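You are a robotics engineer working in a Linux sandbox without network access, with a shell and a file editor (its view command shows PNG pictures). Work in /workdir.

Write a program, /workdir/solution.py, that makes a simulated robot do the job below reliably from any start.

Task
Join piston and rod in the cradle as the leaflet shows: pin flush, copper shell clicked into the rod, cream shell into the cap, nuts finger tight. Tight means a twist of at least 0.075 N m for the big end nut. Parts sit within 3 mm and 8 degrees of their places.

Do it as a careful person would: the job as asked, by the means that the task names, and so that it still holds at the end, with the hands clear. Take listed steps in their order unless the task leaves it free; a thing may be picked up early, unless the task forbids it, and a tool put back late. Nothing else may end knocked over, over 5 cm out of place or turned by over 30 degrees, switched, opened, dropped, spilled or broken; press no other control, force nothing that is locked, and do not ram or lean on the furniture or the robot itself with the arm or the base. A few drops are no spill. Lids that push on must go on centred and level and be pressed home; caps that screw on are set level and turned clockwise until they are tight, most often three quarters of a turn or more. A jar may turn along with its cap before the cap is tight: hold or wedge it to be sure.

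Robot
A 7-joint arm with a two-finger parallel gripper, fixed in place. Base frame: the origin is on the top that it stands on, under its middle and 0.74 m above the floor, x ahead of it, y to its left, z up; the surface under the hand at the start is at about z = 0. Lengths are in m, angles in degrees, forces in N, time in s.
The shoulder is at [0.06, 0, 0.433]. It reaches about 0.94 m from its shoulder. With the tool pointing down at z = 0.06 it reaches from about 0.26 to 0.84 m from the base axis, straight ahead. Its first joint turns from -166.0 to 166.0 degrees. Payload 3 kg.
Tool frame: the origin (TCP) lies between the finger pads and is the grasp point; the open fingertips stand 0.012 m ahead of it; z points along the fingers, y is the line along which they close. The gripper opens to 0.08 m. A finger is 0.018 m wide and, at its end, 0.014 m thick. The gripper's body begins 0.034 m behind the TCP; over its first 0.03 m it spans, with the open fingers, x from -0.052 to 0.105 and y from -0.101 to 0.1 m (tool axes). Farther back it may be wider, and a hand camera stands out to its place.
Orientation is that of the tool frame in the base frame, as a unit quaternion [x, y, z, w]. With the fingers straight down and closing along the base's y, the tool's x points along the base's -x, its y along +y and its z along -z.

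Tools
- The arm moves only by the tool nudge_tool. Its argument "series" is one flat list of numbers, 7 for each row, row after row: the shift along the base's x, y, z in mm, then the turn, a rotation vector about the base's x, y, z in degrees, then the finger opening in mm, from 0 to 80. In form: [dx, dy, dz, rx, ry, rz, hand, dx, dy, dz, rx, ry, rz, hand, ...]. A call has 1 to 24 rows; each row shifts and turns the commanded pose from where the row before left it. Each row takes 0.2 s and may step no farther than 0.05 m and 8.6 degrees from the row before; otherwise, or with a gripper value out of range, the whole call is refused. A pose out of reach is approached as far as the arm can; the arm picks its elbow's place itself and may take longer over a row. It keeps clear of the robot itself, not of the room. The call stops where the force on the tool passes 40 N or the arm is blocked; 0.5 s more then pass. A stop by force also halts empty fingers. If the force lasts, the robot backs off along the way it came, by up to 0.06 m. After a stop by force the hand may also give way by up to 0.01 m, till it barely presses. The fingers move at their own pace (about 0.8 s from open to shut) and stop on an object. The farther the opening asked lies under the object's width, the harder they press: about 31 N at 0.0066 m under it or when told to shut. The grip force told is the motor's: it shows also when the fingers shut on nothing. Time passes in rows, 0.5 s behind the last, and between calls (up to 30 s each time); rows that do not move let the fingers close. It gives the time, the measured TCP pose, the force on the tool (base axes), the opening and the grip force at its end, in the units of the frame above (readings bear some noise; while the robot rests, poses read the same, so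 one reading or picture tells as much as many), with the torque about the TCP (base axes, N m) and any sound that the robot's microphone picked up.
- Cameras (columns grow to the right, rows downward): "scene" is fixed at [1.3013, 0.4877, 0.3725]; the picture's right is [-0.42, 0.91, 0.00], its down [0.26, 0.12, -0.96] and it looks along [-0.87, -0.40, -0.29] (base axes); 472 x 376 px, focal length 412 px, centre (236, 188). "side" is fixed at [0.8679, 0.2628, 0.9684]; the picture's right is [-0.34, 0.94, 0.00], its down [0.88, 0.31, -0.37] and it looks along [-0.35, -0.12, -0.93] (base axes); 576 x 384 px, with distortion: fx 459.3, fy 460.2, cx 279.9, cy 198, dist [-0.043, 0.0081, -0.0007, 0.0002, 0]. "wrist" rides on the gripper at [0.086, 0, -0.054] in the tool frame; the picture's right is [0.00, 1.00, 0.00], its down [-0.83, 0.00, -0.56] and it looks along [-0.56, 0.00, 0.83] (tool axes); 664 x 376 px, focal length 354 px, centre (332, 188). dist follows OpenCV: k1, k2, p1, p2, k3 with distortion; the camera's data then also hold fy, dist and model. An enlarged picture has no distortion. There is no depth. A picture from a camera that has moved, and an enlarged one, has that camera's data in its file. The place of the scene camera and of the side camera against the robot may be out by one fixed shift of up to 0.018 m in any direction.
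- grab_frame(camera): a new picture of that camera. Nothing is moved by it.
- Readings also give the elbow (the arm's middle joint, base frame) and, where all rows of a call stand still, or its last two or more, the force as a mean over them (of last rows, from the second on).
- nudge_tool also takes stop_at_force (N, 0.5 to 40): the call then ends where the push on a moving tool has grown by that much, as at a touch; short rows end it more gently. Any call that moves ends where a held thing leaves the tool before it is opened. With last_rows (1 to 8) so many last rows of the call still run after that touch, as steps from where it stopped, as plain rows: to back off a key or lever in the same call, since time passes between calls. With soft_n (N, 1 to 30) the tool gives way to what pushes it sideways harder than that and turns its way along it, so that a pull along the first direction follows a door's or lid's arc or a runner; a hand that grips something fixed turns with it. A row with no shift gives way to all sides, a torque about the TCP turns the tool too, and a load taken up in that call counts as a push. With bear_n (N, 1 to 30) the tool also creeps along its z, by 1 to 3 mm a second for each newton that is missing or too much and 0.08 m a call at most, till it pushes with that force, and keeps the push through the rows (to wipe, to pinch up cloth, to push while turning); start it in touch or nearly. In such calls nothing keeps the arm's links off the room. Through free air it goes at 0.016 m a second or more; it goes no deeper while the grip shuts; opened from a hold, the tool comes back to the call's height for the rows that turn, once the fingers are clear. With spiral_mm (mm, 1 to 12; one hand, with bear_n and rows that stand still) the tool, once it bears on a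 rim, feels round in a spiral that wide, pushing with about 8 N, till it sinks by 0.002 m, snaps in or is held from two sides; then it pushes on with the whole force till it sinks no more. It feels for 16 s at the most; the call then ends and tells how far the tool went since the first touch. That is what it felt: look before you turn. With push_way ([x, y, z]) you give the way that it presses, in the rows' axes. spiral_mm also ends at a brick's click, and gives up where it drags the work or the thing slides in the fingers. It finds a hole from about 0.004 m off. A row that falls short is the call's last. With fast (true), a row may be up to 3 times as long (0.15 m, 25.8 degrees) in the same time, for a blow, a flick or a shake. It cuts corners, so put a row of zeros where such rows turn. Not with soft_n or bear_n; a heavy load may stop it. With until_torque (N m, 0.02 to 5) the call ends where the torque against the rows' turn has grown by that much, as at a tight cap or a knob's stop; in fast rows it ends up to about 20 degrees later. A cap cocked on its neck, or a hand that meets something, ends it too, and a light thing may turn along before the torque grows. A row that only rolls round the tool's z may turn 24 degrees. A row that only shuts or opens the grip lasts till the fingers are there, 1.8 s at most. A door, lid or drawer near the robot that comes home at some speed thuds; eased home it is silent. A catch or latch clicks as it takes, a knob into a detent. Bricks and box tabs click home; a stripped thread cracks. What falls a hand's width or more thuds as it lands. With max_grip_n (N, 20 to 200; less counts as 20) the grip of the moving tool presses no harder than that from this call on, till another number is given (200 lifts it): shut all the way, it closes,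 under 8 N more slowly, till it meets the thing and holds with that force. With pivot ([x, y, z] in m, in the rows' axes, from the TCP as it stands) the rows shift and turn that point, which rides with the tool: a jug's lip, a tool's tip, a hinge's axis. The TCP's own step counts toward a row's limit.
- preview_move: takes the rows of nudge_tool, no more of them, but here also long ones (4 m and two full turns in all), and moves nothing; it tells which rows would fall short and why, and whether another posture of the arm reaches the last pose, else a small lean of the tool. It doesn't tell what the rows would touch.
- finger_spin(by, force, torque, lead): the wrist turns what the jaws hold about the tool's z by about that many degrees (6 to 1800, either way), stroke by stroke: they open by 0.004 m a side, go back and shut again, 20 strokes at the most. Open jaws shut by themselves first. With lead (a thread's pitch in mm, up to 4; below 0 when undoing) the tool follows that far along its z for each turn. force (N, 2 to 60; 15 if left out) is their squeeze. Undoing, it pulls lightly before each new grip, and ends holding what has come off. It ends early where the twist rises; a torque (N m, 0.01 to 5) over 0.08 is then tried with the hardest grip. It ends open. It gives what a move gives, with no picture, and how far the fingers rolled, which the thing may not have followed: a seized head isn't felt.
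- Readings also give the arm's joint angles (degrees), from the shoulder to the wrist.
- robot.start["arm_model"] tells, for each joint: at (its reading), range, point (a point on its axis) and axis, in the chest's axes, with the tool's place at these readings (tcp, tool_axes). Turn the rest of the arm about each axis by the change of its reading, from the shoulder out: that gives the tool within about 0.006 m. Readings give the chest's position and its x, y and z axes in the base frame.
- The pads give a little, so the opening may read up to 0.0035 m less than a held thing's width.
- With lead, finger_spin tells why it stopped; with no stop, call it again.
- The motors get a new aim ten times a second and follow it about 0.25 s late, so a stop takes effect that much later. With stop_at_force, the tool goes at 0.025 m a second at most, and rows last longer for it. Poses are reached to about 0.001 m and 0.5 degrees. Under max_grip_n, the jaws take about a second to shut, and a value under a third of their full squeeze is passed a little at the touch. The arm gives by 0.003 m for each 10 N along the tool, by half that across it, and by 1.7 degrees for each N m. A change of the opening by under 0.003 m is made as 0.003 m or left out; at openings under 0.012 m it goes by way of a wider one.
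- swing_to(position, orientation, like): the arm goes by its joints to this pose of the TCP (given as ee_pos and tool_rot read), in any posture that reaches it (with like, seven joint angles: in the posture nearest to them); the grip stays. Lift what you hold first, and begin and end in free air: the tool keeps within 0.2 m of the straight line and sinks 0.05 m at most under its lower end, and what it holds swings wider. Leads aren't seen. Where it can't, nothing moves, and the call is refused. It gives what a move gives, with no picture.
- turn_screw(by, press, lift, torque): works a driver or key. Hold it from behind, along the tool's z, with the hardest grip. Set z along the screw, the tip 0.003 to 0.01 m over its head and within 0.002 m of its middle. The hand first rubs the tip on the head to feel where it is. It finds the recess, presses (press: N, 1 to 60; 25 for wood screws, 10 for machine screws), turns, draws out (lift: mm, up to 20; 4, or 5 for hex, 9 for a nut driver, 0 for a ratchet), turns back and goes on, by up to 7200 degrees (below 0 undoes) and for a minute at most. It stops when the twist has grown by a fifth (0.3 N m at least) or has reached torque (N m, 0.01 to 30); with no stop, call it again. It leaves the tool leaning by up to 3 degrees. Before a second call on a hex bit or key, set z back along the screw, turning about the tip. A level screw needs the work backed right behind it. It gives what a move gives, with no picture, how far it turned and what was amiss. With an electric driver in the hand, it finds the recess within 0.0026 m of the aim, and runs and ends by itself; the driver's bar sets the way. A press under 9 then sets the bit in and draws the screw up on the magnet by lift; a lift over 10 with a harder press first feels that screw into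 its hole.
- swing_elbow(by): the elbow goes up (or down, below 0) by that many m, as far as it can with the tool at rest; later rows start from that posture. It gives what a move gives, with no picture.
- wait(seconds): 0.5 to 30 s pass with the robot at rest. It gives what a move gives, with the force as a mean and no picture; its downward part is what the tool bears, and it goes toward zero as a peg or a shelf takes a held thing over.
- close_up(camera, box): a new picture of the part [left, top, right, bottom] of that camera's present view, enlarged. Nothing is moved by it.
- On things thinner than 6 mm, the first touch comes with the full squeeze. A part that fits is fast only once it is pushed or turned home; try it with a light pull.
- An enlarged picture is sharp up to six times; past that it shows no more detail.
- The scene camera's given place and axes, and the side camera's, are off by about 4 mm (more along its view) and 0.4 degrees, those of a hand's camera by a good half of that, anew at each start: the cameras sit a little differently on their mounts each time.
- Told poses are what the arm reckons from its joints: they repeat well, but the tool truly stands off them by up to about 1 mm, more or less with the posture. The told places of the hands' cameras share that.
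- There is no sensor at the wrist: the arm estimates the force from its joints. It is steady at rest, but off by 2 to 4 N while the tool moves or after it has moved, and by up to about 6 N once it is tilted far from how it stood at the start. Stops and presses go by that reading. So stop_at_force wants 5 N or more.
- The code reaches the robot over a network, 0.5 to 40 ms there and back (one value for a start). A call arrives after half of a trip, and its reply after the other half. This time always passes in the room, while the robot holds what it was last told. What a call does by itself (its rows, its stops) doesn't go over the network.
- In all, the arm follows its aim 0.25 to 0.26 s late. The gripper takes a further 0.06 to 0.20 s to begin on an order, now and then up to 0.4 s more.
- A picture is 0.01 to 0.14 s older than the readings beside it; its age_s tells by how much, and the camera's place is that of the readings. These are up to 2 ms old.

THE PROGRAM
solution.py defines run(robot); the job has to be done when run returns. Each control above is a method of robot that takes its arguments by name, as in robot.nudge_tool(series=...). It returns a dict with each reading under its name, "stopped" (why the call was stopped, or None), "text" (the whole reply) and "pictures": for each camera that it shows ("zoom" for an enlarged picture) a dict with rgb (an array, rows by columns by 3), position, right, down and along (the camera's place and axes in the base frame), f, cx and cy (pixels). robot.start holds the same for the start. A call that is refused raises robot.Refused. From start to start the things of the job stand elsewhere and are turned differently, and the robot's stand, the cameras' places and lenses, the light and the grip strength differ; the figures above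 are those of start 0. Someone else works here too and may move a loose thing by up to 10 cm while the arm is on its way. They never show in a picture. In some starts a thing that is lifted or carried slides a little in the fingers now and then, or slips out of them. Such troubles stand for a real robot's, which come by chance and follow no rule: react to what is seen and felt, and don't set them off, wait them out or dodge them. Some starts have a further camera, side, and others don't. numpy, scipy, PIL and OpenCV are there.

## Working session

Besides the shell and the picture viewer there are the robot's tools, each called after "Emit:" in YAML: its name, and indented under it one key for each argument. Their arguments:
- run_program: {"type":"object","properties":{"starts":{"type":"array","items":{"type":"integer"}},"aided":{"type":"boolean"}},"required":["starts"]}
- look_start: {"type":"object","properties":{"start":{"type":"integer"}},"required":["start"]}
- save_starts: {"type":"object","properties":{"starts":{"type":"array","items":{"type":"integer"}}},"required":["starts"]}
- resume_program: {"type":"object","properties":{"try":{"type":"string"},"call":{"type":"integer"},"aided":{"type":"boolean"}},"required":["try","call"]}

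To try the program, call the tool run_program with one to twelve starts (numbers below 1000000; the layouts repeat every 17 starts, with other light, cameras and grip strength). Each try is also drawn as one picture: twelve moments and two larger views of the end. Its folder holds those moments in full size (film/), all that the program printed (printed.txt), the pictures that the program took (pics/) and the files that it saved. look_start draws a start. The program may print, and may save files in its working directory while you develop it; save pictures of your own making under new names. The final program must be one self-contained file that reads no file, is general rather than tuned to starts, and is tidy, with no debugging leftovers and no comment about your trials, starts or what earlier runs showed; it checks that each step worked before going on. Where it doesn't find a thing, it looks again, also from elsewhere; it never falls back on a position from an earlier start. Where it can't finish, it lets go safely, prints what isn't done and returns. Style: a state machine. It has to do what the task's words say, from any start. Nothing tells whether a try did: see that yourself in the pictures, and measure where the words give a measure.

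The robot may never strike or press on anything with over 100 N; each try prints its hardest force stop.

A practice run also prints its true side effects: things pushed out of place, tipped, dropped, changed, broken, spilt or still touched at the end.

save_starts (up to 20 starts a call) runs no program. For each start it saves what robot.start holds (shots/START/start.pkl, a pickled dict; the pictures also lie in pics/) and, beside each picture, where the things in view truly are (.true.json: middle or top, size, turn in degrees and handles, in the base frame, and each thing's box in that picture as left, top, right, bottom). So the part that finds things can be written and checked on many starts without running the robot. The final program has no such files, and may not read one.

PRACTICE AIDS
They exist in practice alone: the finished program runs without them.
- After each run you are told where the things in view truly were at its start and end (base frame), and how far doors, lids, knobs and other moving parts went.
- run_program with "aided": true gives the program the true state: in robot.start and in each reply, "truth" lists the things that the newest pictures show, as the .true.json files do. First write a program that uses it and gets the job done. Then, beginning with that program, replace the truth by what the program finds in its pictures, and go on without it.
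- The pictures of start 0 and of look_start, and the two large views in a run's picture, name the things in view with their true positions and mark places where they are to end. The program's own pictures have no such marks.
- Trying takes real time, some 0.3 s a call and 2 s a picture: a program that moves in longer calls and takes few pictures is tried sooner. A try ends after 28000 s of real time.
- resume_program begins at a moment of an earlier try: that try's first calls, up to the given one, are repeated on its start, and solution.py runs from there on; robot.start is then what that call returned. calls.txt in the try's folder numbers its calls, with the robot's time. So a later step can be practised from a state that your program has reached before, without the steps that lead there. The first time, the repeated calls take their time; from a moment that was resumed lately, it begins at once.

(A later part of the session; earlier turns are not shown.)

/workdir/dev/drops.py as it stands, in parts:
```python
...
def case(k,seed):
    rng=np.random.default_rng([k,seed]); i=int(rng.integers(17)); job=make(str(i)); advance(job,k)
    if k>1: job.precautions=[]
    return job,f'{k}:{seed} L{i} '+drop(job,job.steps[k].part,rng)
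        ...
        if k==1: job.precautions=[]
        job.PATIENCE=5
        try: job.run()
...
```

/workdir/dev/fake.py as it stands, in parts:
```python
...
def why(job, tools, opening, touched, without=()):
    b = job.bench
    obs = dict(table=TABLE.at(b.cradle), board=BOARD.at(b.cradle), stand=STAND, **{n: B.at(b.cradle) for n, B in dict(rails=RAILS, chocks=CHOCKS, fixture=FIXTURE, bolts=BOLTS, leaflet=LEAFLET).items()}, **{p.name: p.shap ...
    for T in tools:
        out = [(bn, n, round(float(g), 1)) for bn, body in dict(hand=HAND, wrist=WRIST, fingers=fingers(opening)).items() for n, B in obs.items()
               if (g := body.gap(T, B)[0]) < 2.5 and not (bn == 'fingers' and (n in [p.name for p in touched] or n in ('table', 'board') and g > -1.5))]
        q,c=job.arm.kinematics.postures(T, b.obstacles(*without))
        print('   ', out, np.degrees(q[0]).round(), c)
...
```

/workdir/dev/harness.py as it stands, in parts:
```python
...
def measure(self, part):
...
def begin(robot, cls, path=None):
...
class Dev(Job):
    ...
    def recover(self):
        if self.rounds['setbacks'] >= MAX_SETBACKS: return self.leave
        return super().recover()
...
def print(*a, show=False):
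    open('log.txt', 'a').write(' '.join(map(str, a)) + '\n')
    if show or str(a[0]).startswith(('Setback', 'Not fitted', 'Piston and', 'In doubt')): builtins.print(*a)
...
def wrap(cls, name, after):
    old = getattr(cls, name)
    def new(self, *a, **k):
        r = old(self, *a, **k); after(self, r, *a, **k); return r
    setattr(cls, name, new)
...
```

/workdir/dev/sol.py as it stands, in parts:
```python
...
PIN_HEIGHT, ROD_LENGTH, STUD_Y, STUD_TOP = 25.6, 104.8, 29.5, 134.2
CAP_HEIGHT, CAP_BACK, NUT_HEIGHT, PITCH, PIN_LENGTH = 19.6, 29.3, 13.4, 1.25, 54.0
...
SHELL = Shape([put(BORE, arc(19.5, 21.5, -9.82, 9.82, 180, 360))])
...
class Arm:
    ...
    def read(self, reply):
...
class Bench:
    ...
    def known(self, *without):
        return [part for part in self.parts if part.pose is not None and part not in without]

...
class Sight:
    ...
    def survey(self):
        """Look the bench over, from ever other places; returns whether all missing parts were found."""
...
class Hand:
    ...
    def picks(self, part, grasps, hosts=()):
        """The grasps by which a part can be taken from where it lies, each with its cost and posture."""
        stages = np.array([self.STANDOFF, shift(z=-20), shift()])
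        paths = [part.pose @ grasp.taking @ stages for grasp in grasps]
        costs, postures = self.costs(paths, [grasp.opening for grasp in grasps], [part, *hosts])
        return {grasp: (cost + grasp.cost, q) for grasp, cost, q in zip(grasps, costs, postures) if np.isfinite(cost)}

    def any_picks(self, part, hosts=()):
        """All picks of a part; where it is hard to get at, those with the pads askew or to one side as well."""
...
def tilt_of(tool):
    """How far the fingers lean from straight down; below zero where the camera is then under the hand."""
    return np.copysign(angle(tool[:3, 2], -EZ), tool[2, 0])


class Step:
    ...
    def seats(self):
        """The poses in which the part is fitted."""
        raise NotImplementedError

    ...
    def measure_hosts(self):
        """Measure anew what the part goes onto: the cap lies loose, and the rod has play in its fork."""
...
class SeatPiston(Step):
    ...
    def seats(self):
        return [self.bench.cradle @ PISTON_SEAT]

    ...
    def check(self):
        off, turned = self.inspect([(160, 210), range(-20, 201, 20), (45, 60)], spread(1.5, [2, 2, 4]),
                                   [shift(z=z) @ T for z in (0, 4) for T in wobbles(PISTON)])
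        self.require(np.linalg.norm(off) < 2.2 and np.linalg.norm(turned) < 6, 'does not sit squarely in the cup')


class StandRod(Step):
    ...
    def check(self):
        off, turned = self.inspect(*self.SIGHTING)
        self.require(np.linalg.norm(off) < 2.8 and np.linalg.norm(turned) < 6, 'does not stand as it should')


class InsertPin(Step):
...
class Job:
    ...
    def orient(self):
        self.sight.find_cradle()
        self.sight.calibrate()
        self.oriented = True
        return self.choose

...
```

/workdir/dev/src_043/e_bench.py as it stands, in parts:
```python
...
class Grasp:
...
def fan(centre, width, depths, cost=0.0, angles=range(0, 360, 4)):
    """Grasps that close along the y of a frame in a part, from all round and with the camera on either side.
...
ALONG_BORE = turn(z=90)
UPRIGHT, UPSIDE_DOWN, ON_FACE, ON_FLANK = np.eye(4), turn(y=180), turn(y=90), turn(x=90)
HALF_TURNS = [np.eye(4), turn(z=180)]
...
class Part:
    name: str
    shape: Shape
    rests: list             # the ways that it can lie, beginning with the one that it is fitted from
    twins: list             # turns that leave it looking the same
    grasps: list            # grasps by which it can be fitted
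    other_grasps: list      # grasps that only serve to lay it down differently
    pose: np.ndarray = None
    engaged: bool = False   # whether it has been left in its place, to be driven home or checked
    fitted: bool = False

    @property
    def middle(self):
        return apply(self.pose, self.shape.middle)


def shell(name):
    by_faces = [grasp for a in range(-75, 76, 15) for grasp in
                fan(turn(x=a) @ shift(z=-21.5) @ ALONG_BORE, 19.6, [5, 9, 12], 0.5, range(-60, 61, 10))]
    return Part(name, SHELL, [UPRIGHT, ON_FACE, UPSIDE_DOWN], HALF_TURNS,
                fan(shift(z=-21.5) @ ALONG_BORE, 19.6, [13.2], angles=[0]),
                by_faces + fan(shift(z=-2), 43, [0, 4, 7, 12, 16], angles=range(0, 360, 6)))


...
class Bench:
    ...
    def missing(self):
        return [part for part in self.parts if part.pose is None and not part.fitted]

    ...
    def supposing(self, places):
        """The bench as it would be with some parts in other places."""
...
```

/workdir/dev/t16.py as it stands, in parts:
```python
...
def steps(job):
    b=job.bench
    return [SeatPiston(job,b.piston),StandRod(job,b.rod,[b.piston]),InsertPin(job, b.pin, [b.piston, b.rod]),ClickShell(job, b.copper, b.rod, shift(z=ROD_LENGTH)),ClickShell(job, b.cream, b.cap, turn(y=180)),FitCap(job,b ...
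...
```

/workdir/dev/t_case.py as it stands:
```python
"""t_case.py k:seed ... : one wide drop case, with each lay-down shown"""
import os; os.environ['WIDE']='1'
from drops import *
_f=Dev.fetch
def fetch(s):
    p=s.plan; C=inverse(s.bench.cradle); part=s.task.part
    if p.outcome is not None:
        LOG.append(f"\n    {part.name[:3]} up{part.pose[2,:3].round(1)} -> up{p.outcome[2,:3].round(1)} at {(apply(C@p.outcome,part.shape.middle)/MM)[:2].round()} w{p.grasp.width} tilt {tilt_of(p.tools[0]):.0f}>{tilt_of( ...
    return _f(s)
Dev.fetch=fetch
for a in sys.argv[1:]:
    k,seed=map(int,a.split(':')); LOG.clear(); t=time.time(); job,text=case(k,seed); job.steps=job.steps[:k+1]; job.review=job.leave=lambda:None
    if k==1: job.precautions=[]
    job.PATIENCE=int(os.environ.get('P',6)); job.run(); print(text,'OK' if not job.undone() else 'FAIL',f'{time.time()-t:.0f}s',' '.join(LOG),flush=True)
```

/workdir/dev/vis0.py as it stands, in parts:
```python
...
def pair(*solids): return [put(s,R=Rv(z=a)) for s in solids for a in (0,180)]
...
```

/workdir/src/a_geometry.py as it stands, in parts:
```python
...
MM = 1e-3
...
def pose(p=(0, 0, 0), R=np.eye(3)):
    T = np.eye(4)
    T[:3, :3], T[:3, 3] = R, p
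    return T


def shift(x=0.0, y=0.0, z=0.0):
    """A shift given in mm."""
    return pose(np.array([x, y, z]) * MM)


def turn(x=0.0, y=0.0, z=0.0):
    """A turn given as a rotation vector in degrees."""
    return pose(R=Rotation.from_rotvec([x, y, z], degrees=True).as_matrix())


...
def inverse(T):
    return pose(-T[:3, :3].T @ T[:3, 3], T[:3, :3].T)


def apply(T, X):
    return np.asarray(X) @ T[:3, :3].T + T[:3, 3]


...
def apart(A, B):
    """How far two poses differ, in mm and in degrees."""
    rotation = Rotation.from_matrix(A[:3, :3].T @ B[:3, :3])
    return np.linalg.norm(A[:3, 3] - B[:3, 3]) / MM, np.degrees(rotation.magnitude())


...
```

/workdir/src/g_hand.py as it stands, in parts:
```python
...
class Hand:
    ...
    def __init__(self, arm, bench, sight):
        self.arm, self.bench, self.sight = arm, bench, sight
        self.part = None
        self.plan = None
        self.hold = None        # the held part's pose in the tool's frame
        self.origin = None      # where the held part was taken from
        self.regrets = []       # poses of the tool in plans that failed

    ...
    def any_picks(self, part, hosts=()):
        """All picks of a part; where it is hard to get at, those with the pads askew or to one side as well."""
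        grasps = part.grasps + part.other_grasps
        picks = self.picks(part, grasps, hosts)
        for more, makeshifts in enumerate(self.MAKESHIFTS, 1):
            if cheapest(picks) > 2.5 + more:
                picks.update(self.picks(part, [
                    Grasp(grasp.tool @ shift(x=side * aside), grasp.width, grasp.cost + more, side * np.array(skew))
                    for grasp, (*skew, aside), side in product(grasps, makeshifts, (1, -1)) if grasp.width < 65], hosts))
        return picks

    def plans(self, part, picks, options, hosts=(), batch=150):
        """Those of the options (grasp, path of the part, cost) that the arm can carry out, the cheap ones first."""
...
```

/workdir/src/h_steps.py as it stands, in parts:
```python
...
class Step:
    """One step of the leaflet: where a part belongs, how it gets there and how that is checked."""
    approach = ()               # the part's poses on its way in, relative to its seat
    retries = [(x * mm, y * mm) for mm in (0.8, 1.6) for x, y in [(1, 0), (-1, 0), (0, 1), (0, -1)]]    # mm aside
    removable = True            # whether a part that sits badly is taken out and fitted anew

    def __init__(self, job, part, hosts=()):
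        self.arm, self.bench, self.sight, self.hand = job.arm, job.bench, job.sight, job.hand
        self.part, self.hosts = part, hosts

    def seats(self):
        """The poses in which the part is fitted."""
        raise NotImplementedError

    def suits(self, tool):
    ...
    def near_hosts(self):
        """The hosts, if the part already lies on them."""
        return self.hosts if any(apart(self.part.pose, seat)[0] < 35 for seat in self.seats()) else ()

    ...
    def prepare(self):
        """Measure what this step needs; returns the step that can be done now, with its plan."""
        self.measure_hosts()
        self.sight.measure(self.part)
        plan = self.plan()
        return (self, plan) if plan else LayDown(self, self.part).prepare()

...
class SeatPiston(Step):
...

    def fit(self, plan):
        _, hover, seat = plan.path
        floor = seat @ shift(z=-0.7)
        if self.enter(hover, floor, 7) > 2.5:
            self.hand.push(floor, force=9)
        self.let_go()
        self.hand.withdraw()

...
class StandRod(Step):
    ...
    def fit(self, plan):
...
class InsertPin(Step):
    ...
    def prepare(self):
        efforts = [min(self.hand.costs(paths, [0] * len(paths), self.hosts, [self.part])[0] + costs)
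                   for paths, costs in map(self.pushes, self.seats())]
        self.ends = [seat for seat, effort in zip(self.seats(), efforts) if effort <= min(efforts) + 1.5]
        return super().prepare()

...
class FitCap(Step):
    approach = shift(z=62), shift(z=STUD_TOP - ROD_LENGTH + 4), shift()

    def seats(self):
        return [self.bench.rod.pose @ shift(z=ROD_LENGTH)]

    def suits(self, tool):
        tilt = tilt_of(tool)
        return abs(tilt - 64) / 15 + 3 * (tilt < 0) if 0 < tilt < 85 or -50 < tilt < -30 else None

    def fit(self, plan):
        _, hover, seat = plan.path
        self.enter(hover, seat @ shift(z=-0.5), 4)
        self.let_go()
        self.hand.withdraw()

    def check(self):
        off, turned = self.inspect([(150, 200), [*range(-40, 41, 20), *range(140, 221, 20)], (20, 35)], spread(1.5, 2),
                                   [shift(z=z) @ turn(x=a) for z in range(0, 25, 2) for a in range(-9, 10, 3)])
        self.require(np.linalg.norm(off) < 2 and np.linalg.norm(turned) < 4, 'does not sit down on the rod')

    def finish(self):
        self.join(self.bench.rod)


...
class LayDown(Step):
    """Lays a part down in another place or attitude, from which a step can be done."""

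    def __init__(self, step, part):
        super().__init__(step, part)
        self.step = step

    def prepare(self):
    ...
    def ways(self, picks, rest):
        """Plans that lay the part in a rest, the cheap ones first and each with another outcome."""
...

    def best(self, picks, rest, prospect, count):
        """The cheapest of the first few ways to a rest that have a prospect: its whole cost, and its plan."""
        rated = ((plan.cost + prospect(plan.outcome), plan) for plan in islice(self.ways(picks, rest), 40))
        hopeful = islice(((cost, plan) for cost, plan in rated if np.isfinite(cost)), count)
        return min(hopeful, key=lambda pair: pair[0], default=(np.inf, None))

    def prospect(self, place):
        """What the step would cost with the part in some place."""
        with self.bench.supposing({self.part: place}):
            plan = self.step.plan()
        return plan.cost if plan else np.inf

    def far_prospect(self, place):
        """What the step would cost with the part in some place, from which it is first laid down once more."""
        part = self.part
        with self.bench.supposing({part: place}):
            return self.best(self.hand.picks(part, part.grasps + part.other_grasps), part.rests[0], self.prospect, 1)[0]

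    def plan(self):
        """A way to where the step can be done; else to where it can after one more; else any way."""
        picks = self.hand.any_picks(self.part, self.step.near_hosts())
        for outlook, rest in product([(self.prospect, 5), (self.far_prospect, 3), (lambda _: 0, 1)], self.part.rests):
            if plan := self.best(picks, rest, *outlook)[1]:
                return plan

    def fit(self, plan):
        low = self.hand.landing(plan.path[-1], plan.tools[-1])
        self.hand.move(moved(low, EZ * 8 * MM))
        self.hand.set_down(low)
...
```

```bash
sleep 120; cut -c1-150 /tmp/a.txt | tail -n +7; pgrep -af t_case | wc -l; cd /workdir/dev; cat > t_why.py <<'E'
import os; os.environ['WIDE']='1'
from drops import *
for a in sys.argv[1:]:
    k,seed=map(int,a.split(':')); job,text=case(k,seed); part=job.steps[k].part; b=job.bench; h=job.hand
    gs=part.grasps+part.other_grasps
    T=np.array([part.pose@g.taking for g in gs])
    room=np.array([h.room(t,g.opening,[part])[0] for t,g in zip(T,gs)])
    print(text,'base',(part.middle/MM).round(),'axis',(inverse(b.cradle)@part.pose)[:3,2].round(2),'free',(room>0).sum(),'picks',len(h.picks(part,gs)),len(h.any_picks(part)))
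    for i in np.argsort(-room)[:2]:
        print('  w',gs[i].width,'room',room[i].round(1),'tilt',round(tilt_of(T[i])),end=''); why(job,[T[i]],gs[i].opening,[part])
E
python3 t_why.py 6:3002 7:3010 7:3007 3:3008 1:3002 4:3025 | cut -c1-220
```

```text
0
6:3002 L2 drop first nut [319.  26.] up[0. 1. 0.] base [656. 488.   6.] axis [0.16 0.99 0.  ] free 0 picks 0 0
  w 15 room -0.0 tilt 38    [('hand', 'rails', 2.0), ('fingers', 'board', -11.4), ('fingers', 'rails', -13.1)] [ 52.  96. -18.  38. -19.  75. -67.] [inf]
  w 15 room -0.1 tilt 26    [('hand', 'rails', 1.9), ('fingers', 'board', -11.1), ('fingers', 'rails', -11.6)] [   9.   96.   72.   40.  -54.   63. -206.] [inf]
7:3010 L7 drop second nut [283. 107.] up[0. 1. 0.] base [539. 555.  18.] axis [-0.96  0.28  0.  ] free 0 picks 0 0
  w 13.4 room -1.3 tilt -30    [('hand', 'chocks', 0.7), ('fingers', 'rails', -9.6)] [  44.   69.    1.   73.   46.   40. -111.] [0.22]
  w 15 room -1.4 tilt 54    [('hand', 'rails', 0.6), ('hand', 'leaflet', 0.9), ('fingers', 'board', -2.2), ('fingers', 'rails', -7.7)] [ 64.  96.  -8.  38. 143. 124. 116.] [inf]
7:3007 L12 drop second nut [-20. 102.] up[0. 1. 0.] base [328. 336.  18.] axis [ 0.8 -0.6  0. ] free 0 picks 0 0
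  w 13.4 room -3.5 tilt 20    [('hand', 'fixture', -1.5), ('hand', 'leaflet', -0.2), ('fingers', 'fixture', 0.1)] [ 73.  42. -15. 132.  -5.  23. -33.] [0.21]
  w 13.4 room -4.4 tilt 20    [('hand', 'fixture', -2.4), ('hand', 'leaflet', -1.1), ('fingers', 'fixture', -0.6)] [ 74.  42. -16. 132.  -4.  23. -34.] [0.21]
3:3008 L10 drop copper shell [-209.  -43.] up[-0.  0. -1.] base [154. 243.  23.] axis [ 0. -0. -1.] free 0 picks 0 0
  w 43 room -3.8 tilt 48    [('hand', 'board', 0.7), ('hand', 'stand', -1.8)] [ 49.  41.  -1. 147.  73.  46. -10.] [0.15]
  w 43 room -4.0 tilt 48    [('hand', 'board', -2.0), ('hand', 'stand', -1.8), ('fingers', 'board', -3.1)] [ 49.  41.  -1. 147.  74.  46. -10.] [0.15]
1:3002 L1 drop rod [-215.   21.] up[-1.  0.  0.] base [176. 213.  22.] axis [-0.31 -0.95  0.  ] free 0 picks 0 0
  w 22.5 room -14.3 tilt 46    [('hand', 'stand', -12.3), ('hand', 'rod', 2.1)] [ 77.  40.   1. 144. -43.  43.   4.] [0.09]
  w 22.5 room -14.7 tilt 50    [('hand', 'board', -1.2), ('hand', 'stand', -8.6), ('hand', 'rod', -0.9), ('wrist', 'leaflet', -12.7)] [ 79.  42.   0. 141. -40.  48.   3.] [0.08]
4:3025 L12 drop cream shell [-14. 109.] up[-1.  0.  0.] base [327. 346.  22.] axis [ 0.89 -0.45  0.  ] free 0 picks 0 0
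  w 43 room -10.4 tilt 12    [('hand', 'fixture', -5.5), ('hand', 'leaflet', -8.4), ('wrist', 'fixture', -7.7), ('fingers', 'fixture', 0.0)] [  68.   42.  -12.  144.   -1.  -14. -137.] [1.47]
  w 43 room -10.4 tilt -12    [('hand', 'fixture', -5.5), ('hand', 'leaflet', -8.4), ('wrist', 'fixture', -7.7), ('fingers', 'fixture', 0.0)] [ 67.  42. -11. 144.   3. -14.  38.] [1.46]
```

```bash
cd /workdir && python3 - <<'E'
p='src/h_steps.py'; s=open(p).read()
a=s.index("    def best(self, picks, rest, prospect, count):"); b=s.index("    def fit(self, plan):\n        low = self.hand.landing")
new='''    def prospect(self, place):
        """What the step would cost with the part in some place."""
        with self.bench.supposing({self.part: place}):
            plan = self.step.plan()
        return plan.cost if plan else np.inf

    def far_prospect(self, place):
        """What it would cost to take the part from some place and lay it in the rest that the step wants."""
        part = self.part
        with self.bench.supposing({part: place}):
            holds = self.holds(self.hand.picks(part, part.grasps + part.other_grasps), self.rests[0])
        return holds[0][0] if holds else np.inf

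    def plan(self):
        """A way to where the step can be done; else to where it can after one more; else any way."""
        picks = self.hand.any_picks(self.part, self.step.near_hosts())
        for prospect, rest in product([self.prospect, self.far_prospect, lambda place: 0], self.rests):
            rated = ((plan.cost + prospect(plan.outcome), plan) for plan in islice(self.ways(picks, rest), 40))
            if hopeful := list(islice(((cost, plan) for cost, plan in rated if np.isfinite(cost)), 5)):
                return min(hopeful, key=lambda pair: pair[0])[1]

'''
s=s[:a]+new+s[b:]
s=s.replace('''    def __init__(self, step, part):
        super().__init__(step, part)
        self.step = step
''','''    def __init__(self, step, part, rests=None):
        super().__init__(step, part)
        self.step, self.rests = step, rests or part.rests
''',1)
s=s.replace("LayDown(self, self.part).prepare()","LayDown(self, self.part, self.rests).prepare()",1)
s=s.replace('''    removable = True            # whether a part that sits badly is taken out and fitted anew
''','''    removable = True            # whether a part that sits badly is taken out and fitted anew
    rests = None                # the part's rests, if this step wants another one than its first
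''',1)
s=s.replace('''    approach = shift(z=62), shift(z=STUD_TOP - ROD_LENGTH + 4), shift()
''','''    approach = shift(z=62), shift(z=STUD_TOP - ROD_LENGTH + 4), shift()
    rests = [ON_FACE, UPRIGHT, UPSIDE_DOWN]
''',1)
open(p,'w').write(s)
p='src/g_hand.py'; s=open(p).read()
old=s[s.index("                picks.update(self.picks(part, [\n"):s.index("        return picks\n\n    def plans")]
new='''                odd = [Grasp(grasp.tool @ shift(x=side * aside), grasp.width, grasp.cost + more, side * np.array(skew))
                       for grasp, (*skew, aside), side in product(grasps, makeshifts, (1, -1)) if grasp.width < 65]
                picks.update(self.picks(part, odd, hosts))
'''
s=s.replace(old,new,1)
open(p,'w').write(s)
p='src/e_bench.py'; s=open(p).read()
s=s.replace("beginning with the one that it is fitted from","beginning with the one that it is first wanted in")
open(p,'w').write(s)
E
./build.sh; awk 'length>120{print FILENAME": "FNR}' src/*.py; cd dev; (timeout 560 python3 t_case.py 3:3019 3:3024 4:3004 4:3035 4:3034 3:3038 4:3014 > /tmp/a.txt 2>&1 &);  timeout 560 python3 fake.py 3 13 8 5 9 14 > /tmp/b.txt 2>&1; grep -E "^[0-9]:" /tmp/a.txt | cut -c1-150;  sed -E 's/ c[0-9.]+//g' /tmp/b.txt | cut -c1-260
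```

```text
3:3019 L4 drop copper shell [221.  26.] up[-0.  0. -1.] OK 25s 
3:3024 L14 drop copper shell [130.  18.] up[-0.  0. -1.] OK 21s 
4:3004 L14 drop cream shell [128. -93.] up[-0.  0. -1.] OK 52s 
4:3035 L5 drop cream shell [252. -62.] up[-1.  0.  0.] OK 24s 
4:3034 L3 drop cream shell [ -71. -140.] up[-0.  0. -1.] OK 48s 
3:3038 L10 drop copper shell [-225.  -13.] up[-1.  0.  0.] OK 39s 
4:3014 L14 drop cream shell [ 329. -185.] up[-1.  0.  0.] OK 50s 
3 OK 99s swings 384 | Sea:pis | Sta:rod | Ins:pin | Lay:cop | Cli:cop | Lay:cap | Cli:cre | Lay:cap | Fit:cap | Lay:fir 6s | Run:fir | Lay:sec 10s | Lay:sec | Run:sec
13 OK 108s swings 368 | Sea:pis | Sta:rod | Ins:pin | Lay:cop | Cli:cop | Lay:cre | Cli:cre | Lay:cap 11s | Lay:cap | Fit:cap | Run:fir | Lay:sec | Run:sec
8 OK 99s swings 324 | Sea:pis | Cle:cop skew 20s | Cle:sec skew 9s | Sta:rod | Ins:pin | Cli:cop | Lay:cap | Cli:cre | Lay:cap | Fit:cap | Lay:fir | Run:fir | Run:sec
5 OK 74s swings 334 | Sea:pis | Sta:rod | Ins:pin | Lay:cop | Cli:cop | Lay:cre | Cli:cre | Lay:cap | Fit:cap | Run:fir | Run:sec
9 OK 73s swings 283 | Sea:pis | Sta:rod | Ins:pin | Lay:cop | Cli:cop | Lay:cre | Cli:cre | Lay:cap | Fit:cap | Run:fir | Lay:sec | Run:sec
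14 OK 72s swings 294 | Sea:pis | Sta:rod | Ins:pin | Lay:cop | Cli:cop | Lay:cap | Cli:cre | Lay:cap | Fit:cap | Run:fir | Lay:sec | Run:sec
```

```bash
cd /workdir/dev && sed -i 's/job.PATIENCE=5/job.PATIENCE=6/' drops.py; (WIDE=1 python3 drops.py 3,6,2,0 40 4000 > /tmp/w1.txt 2>&1 & WIDE=1 python3 drops.py 4,5,7,1 40 4000 > /tmp/w2.txt 2>&1; wait)
```

```text
Still running in the background as job /tmp/bash_jobs.1000/da5d6ec5bca9 (pid 7364).
```

```bash
for i in $(seq 56); do pgrep -f drops.py >/dev/null || break; sleep 10; done; pgrep -f drops.py | wc -l; sed -E 's/ c[0-9.]+( [0-9]+s)?//g' /tmp/w1.txt /tmp/w2.txt | cut -c1-170
```

```text
2
3:4018 L4 drop copper shell [ -69. -105.] up[-1.  0.  0.] FAIL   !! Setback: the copper shell cannot be got at.
3:4019 L15 drop copper shell [-125.  -55.] up[0. 0. 1.] OK Lay:cop |   !! Setback: the arm finds no way to its goal. | Lay:cop skew 9s | Cli:cop
3:4025 L14 drop copper shell [ 58. 104.] up[-0.  0. -1.] FAIL   !! Setback: the copper shell cannot be got at.
step 3 failed 2 of 40
step 6 failed 0 of 40
4:4015 L15 drop cream shell [-187.   93.] up[-1.  0.  0.] FAIL   !! Setback: the cream shell cannot be got at.
step 4 failed 1 of 40
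5:4009 L15 drop cap [-127.  -76.] up[0. 0. 1.] OK Fit:cap |   !! Setback: the arm finds no way to its goal. | Fit:cap
```

```bash
cd /workdir/dev && python3 t_why.py 3:4018 3:4025 4:4015 | cut -c1-230; python3 - <<'E'
import os; os.environ['WIDE']='1'
from drops import *
job,text=case(3,4018); b=job.bench
for p in b.known(): print(p.name,(apply(inverse(b.cradle),p.middle)/MM).round())
E
```

```text
3:4018 L4 drop copper shell [ -69. -105.] up[-1.  0.  0.] base [439. 156.  22.] axis [-0.87  0.5   0.  ] free 0 picks 0 0
  w 43 room -1.0 tilt -30    [('hand', 'piston', 1.0), ('hand', 'pin', 2.5), ('fingers', 'fixture', -10.1), ('fingers', 'bolts', -10.9), ('fingers', 'cream shell', -4.2)] [ -59.   74.   49.  145. -154.   51.   97.] [2.56]
  w 43 room -1.0 tilt 30    [('hand', 'piston', 1.0), ('hand', 'pin', 2.5), ('fingers', 'fixture', -10.1), ('fingers', 'bolts', -10.9), ('fingers', 'cream shell', -4.2)] [ -13.   44.   26.  140. -160.   32.  -34.] [2.39]
3:4025 L14 drop copper shell [ 58. 104.] up[-0.  0. -1.] base [345. 429.  22.] axis [-0. -0. -1.] free 0 picks 0 0
  w 43 room -1.4 tilt 0    [('hand', 'fixture', 0.6), ('hand', 'leaflet', 0.7), ('fingers', 'fixture', -6.4), ('fingers', 'bolts', -5.3)] [  25.   50.   24.  121.  -58.   21. -167.] [inf]
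  w 43 room -3.6 tilt 0    [('hand', 'fixture', 0.6), ('hand', 'leaflet', -1.6), ('fingers', 'fixture', -7.4), ('fingers', 'bolts', -5.3)] [  26.   51.   23.  120.  -58.   21. -166.] [inf]
4:4015 L15 drop cream shell [-187.   93.] up[-1.  0.  0.] base [ 74. 283.  22.] axis [-0.85  0.53  0.  ] free 0 picks 0 0
  w 43 room -20.8 tilt 0    [('hand', 'stand', -18.8), ('hand', 'leaflet', -2.7), ('fingers', 'board', -2.1)] [  40.   45.   25.  148. -119.   20.  -14.] [0.57]
  w 43 room -20.8 tilt 0    [('hand', 'stand', -18.8), ('hand', 'leaflet', -2.7), ('fingers', 'board', -2.1)] [  62.   42.   10.  144. -127.    8. -177.] [0.91]
piston [-0.  0. 70.]
rod [  0.   7. 132.]
cap [121.  77.  27.]
pin [-0.  0. 71.]
copper shell [ -69. -105.   22.]
cream shell [ -85. -157.   23.]
first nut [170.  27.  19.]
second nut [  23. -198.    7.]
```

```bash
cd /workdir && python3 - <<'E'
p='src/e_bench.py'; s=open(p).read()
old='''    return Part(name, SHELL, [UPRIGHT, ON_FACE, UPSIDE_DOWN], HALF_TURNS,
                fan(shift(z=-21.5) @ ALONG_BORE, 19.6, [13.2], angles=[0]),
                by_faces + fan('''
new='''    by_wall = [grasp for a in range(-60, 61, 20) for grasp in
               fan(turn(x=a) @ shift(z=-19.45) @ ON_FLANK, 4.1, [4, 8], 4, (70, 90, 110, 250, 270, 290))]
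    return Part(name, SHELL, [UPRIGHT, ON_FACE, UPSIDE_DOWN], HALF_TURNS,
                fan(shift(z=-21.5) @ ALONG_BORE, 19.6, [13.2], angles=[0]),
                by_faces + by_wall + fan('''
assert old in s; s=s.replace(old,new,1); open(p,'w').write(s)
E
./build.sh; cat > dev/r_odd.py <<'E'

# practice: wall pinch, off-centre pick and the push from the cramped side
def run(robot):
    job = begin(robot, Dev); b = job.bench
    def lay(part, rest, what):
        job.sight.measure(part)
        t = LayDown(job.steps[3], part, [rest]); t.prospect = lambda place: 0
        job.task, job.plan = t.prepare(); job.fetch(); o = job.arm.opening; job.fit(); want = part.pose; t.check()
        print(what, part.name, f'opening {o:.1f} off', np.round(min(apart(want @ tw, part.pose) for tw in part.twins), 1), show=True)
    try:
        job.orient(); job.sight.survey()
        for part, rest, only in [(b.copper, ON_FACE, lambda gs: [g for g in gs if g.width < 5]),
                                 (b.nuts[0], ON_FLANK, lambda gs: [Grasp(g.tool @ shift(x=5), g.width, g.cost) for g in gs if g.width == NUT_HEIGHT])]:
            keep = part.grasps, part.other_grasps
            try:
                lay(part, rest, 'plain')
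                part.grasps, part.other_grasps = [], only(keep[1])
                lay(part, rest, 'odd'); lay(part, rest, 'odd')
            except Setback as e:
                print('Setback in practice', e); job.recover(); part.pose = None
            part.grasps, part.other_grasps = keep
            if b.missing(): job.sight.survey()
        def prepare(self):
            self.ends = self.seats()[:1]
            self.measure_hosts(); self.sight.measure(self.part); plan = self.plan()
            return (self, plan) if plan else LayDown(self, self.part).prepare()
        InsertPin.prepare = prepare
        wrap(Hand, 'reach', lambda s, r, *a: print('reach', (inverse(b.cradle) @ r[-1])[:3, 2].round(2), show=True))
        job.steps = job.steps[:4]; job.PATIENCE = 5; job.orient = job.choose; job.run()
    except Exception: print(traceback.format_exc(), show=True)
E
cd dev; timeout 300 python3 t_case.py 3:4018 | cut -c1-150; for i in $(seq 40); do pgrep -f drops.py >/dev/null || break; sleep 10; done; pgrep -f drops.py | wc -l; sed -E 's/ c[0-9.]+( [0-9]+s)?//g' /tmp/w1.txt /tmp/w2.txt | cut -c1-150 | grep -v "^3:\|^4:"
```

```text
3:4018 L4 drop copper shell [ -69. -105.] up[-1.  0.  0.] OK 32s 
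    cop up[-1.  0.  0.] -> up[-1.  0.  0.] at [180. -90.] w4.1 tilt 20>20 Lay:cop c8.3 13s 
    cop up[-1.  0.  0.] -> up[0. 0. 1.] at [180. -90.] w43 tilt -36>54 Lay:cop c5.9 Cli:cop c2.1
1
step 3 failed 2 of 40
step 6 failed 0 of 40
step 2 failed 0 of 40
0:4023 L8 drop piston [-214.   60.] up[-0.  0. -1.] FAIL Lay:pis | Lay:pis | Lay:pis
0:4026 L15 drop piston [-132.  -20.] up[0. 0. 1.] FAIL Sea:pis |   !! Setback: the arm finds no way to its goal. | Sea:pis | Sea:pis | Sea:pis | Sea:p
step 0 failed 2 of 40
step 4 failed 1 of 40
5:4009 L15 drop cap [-127.  -76.] up[0. 0. 1.] OK Fit:cap |   !! Setback: the arm finds no way to its goal. | Fit:cap
5:4033 L16 drop cap [-135.   35.] up[0. 0. 1.] OK Lay:cap |   !! Setback: the arm finds no way to its goal. | Lay:cap | Lay:cap skew 51s | Lay:cap ske
step 5 failed 0 of 40
7:4020 L9 drop second nut [-164.   60.] up[0. 0. 1.] OK Run:sec |   !! Setback: the arm finds no way to its goal. | Run:sec
```

```bash
cd /workdir && pgrep -af "drops.py|fake.py" ; cat build.sh; ls dev; cat dev/r_odd.py; wc -l src/*.py solution.py
```

```text
#!/bin/bash
cd /workdir
cat src/*.py "$@" > solution.py
cat src/*.py > dev/sol.py
__pycache__
cam4.pkl
drops.py
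e1.py
e2.py
e3.py
e4.py
e5.py
ed.py
fake.py
final_042.py
harness.py
lay.py
layout0.pkl
layout13.pkl
layout14.pkl
layout3.pkl
layout5.pkl
layout6.pkl
layout8.pkl
layout9.pkl
mem.py
memwatch.sh
mo.py
mont.py
nuts.py
off.py
pfit.py
pic.py
r1.py
r2.py
r3.py
r4.py
r5.py
r6.py
r_corrupt.py
r_false.py
r_odd.py
r_shove.py
r_speed.py
sol.py
src_031
src_037
src_040
src_043
sum.py
sv.py
t1.py
t10.py
t11.py
t12.py
t13.py
t14.py
t15.py
t16.py
t17.py
t18.py
t19.py
t2.py
t20.py
t21.py
t22.py
t23.py
t24.py
t25.py
t3.py
t4.py
t40.py
t41.py
t42.py
t5.py
t6.py
t7.py
t8.py
t9.py
t_820.py
t_case.py
t_follow.py
t_groove.py
t_hit.py
t_meas.py
t_noway.py
t_noway2.py
t_peril.py
t_pin.py
t_push.py
t_retire.py
t_why.py
vis0.py

# practice: wall pinch, off-centre pick and the push from the cramped side
def run(robot):
    job = begin(robot, Dev); b = job.bench
    def lay(part, rest, what):
        job.sight.measure(part)
        t = LayDown(job.steps[3], part, [rest]); t.prospect = lambda place: 0
        job.task, job.plan = t.prepare(); job.fetch(); o = job.arm.opening; job.fit(); want = part.pose; t.check()
        print(what, part.name, f'opening {o:.1f} off', np.round(min(apart(want @ tw, part.pose) for tw in part.twins), 1), show=True)
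    try:
        job.orient(); job.sight.survey()
        for part, rest, only in [(b.copper, ON_FACE, lambda gs: [g for g in gs if g.width < 5]),
                                 (b.nuts[0], ON_FLANK, lambda gs: [Grasp(g.tool @ shift(x=5), g.width, g.cost) for g in gs if g.width == NUT_HEIGHT])]:
            keep = part.grasps, part.other_grasps
            try:
                lay(part, rest, 'plain')
                part.grasps, part.other_grasps = [], only(keep[1])
                lay(part, rest, 'odd'); lay(part, rest, 'odd')
            except Setback as e:
                print('Setback in practice', e); job.recover(); part.pose = None
            part.grasps, part.other_grasps = keep
            if b.missing(): job.sight.survey()
        def prepare(self):
            self.ends = self.seats()[:1]
            self.measure_hosts(); self.sight.measure(self.part); plan = self.plan()
            return (self, plan) if plan else LayDown(self, self.part).prepare()
        InsertPin.prepare = prepare
        wrap(Hand, 'reach', lambda s, r, *a: print('reach', (inverse(b.cradle) @ r[-1])[:3, 2].round(2), show=True))
        job.steps = job.steps[:4]; job.PATIENCE = 5; job.orient = job.choose; job.run()
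    except Exception: print(traceback.format_exc(), show=True)
   251 src/a_geometry.py
    83 src/b_models.py
   285 src/c_vision.py
   317 src/d_arm.py
   192 src/e_bench.py
   240 src/f_sight.py
   221 src/g_hand.py
   499 src/h_steps.py
   140 src/i_job.py
  2228 solution.py
  4456 total
```

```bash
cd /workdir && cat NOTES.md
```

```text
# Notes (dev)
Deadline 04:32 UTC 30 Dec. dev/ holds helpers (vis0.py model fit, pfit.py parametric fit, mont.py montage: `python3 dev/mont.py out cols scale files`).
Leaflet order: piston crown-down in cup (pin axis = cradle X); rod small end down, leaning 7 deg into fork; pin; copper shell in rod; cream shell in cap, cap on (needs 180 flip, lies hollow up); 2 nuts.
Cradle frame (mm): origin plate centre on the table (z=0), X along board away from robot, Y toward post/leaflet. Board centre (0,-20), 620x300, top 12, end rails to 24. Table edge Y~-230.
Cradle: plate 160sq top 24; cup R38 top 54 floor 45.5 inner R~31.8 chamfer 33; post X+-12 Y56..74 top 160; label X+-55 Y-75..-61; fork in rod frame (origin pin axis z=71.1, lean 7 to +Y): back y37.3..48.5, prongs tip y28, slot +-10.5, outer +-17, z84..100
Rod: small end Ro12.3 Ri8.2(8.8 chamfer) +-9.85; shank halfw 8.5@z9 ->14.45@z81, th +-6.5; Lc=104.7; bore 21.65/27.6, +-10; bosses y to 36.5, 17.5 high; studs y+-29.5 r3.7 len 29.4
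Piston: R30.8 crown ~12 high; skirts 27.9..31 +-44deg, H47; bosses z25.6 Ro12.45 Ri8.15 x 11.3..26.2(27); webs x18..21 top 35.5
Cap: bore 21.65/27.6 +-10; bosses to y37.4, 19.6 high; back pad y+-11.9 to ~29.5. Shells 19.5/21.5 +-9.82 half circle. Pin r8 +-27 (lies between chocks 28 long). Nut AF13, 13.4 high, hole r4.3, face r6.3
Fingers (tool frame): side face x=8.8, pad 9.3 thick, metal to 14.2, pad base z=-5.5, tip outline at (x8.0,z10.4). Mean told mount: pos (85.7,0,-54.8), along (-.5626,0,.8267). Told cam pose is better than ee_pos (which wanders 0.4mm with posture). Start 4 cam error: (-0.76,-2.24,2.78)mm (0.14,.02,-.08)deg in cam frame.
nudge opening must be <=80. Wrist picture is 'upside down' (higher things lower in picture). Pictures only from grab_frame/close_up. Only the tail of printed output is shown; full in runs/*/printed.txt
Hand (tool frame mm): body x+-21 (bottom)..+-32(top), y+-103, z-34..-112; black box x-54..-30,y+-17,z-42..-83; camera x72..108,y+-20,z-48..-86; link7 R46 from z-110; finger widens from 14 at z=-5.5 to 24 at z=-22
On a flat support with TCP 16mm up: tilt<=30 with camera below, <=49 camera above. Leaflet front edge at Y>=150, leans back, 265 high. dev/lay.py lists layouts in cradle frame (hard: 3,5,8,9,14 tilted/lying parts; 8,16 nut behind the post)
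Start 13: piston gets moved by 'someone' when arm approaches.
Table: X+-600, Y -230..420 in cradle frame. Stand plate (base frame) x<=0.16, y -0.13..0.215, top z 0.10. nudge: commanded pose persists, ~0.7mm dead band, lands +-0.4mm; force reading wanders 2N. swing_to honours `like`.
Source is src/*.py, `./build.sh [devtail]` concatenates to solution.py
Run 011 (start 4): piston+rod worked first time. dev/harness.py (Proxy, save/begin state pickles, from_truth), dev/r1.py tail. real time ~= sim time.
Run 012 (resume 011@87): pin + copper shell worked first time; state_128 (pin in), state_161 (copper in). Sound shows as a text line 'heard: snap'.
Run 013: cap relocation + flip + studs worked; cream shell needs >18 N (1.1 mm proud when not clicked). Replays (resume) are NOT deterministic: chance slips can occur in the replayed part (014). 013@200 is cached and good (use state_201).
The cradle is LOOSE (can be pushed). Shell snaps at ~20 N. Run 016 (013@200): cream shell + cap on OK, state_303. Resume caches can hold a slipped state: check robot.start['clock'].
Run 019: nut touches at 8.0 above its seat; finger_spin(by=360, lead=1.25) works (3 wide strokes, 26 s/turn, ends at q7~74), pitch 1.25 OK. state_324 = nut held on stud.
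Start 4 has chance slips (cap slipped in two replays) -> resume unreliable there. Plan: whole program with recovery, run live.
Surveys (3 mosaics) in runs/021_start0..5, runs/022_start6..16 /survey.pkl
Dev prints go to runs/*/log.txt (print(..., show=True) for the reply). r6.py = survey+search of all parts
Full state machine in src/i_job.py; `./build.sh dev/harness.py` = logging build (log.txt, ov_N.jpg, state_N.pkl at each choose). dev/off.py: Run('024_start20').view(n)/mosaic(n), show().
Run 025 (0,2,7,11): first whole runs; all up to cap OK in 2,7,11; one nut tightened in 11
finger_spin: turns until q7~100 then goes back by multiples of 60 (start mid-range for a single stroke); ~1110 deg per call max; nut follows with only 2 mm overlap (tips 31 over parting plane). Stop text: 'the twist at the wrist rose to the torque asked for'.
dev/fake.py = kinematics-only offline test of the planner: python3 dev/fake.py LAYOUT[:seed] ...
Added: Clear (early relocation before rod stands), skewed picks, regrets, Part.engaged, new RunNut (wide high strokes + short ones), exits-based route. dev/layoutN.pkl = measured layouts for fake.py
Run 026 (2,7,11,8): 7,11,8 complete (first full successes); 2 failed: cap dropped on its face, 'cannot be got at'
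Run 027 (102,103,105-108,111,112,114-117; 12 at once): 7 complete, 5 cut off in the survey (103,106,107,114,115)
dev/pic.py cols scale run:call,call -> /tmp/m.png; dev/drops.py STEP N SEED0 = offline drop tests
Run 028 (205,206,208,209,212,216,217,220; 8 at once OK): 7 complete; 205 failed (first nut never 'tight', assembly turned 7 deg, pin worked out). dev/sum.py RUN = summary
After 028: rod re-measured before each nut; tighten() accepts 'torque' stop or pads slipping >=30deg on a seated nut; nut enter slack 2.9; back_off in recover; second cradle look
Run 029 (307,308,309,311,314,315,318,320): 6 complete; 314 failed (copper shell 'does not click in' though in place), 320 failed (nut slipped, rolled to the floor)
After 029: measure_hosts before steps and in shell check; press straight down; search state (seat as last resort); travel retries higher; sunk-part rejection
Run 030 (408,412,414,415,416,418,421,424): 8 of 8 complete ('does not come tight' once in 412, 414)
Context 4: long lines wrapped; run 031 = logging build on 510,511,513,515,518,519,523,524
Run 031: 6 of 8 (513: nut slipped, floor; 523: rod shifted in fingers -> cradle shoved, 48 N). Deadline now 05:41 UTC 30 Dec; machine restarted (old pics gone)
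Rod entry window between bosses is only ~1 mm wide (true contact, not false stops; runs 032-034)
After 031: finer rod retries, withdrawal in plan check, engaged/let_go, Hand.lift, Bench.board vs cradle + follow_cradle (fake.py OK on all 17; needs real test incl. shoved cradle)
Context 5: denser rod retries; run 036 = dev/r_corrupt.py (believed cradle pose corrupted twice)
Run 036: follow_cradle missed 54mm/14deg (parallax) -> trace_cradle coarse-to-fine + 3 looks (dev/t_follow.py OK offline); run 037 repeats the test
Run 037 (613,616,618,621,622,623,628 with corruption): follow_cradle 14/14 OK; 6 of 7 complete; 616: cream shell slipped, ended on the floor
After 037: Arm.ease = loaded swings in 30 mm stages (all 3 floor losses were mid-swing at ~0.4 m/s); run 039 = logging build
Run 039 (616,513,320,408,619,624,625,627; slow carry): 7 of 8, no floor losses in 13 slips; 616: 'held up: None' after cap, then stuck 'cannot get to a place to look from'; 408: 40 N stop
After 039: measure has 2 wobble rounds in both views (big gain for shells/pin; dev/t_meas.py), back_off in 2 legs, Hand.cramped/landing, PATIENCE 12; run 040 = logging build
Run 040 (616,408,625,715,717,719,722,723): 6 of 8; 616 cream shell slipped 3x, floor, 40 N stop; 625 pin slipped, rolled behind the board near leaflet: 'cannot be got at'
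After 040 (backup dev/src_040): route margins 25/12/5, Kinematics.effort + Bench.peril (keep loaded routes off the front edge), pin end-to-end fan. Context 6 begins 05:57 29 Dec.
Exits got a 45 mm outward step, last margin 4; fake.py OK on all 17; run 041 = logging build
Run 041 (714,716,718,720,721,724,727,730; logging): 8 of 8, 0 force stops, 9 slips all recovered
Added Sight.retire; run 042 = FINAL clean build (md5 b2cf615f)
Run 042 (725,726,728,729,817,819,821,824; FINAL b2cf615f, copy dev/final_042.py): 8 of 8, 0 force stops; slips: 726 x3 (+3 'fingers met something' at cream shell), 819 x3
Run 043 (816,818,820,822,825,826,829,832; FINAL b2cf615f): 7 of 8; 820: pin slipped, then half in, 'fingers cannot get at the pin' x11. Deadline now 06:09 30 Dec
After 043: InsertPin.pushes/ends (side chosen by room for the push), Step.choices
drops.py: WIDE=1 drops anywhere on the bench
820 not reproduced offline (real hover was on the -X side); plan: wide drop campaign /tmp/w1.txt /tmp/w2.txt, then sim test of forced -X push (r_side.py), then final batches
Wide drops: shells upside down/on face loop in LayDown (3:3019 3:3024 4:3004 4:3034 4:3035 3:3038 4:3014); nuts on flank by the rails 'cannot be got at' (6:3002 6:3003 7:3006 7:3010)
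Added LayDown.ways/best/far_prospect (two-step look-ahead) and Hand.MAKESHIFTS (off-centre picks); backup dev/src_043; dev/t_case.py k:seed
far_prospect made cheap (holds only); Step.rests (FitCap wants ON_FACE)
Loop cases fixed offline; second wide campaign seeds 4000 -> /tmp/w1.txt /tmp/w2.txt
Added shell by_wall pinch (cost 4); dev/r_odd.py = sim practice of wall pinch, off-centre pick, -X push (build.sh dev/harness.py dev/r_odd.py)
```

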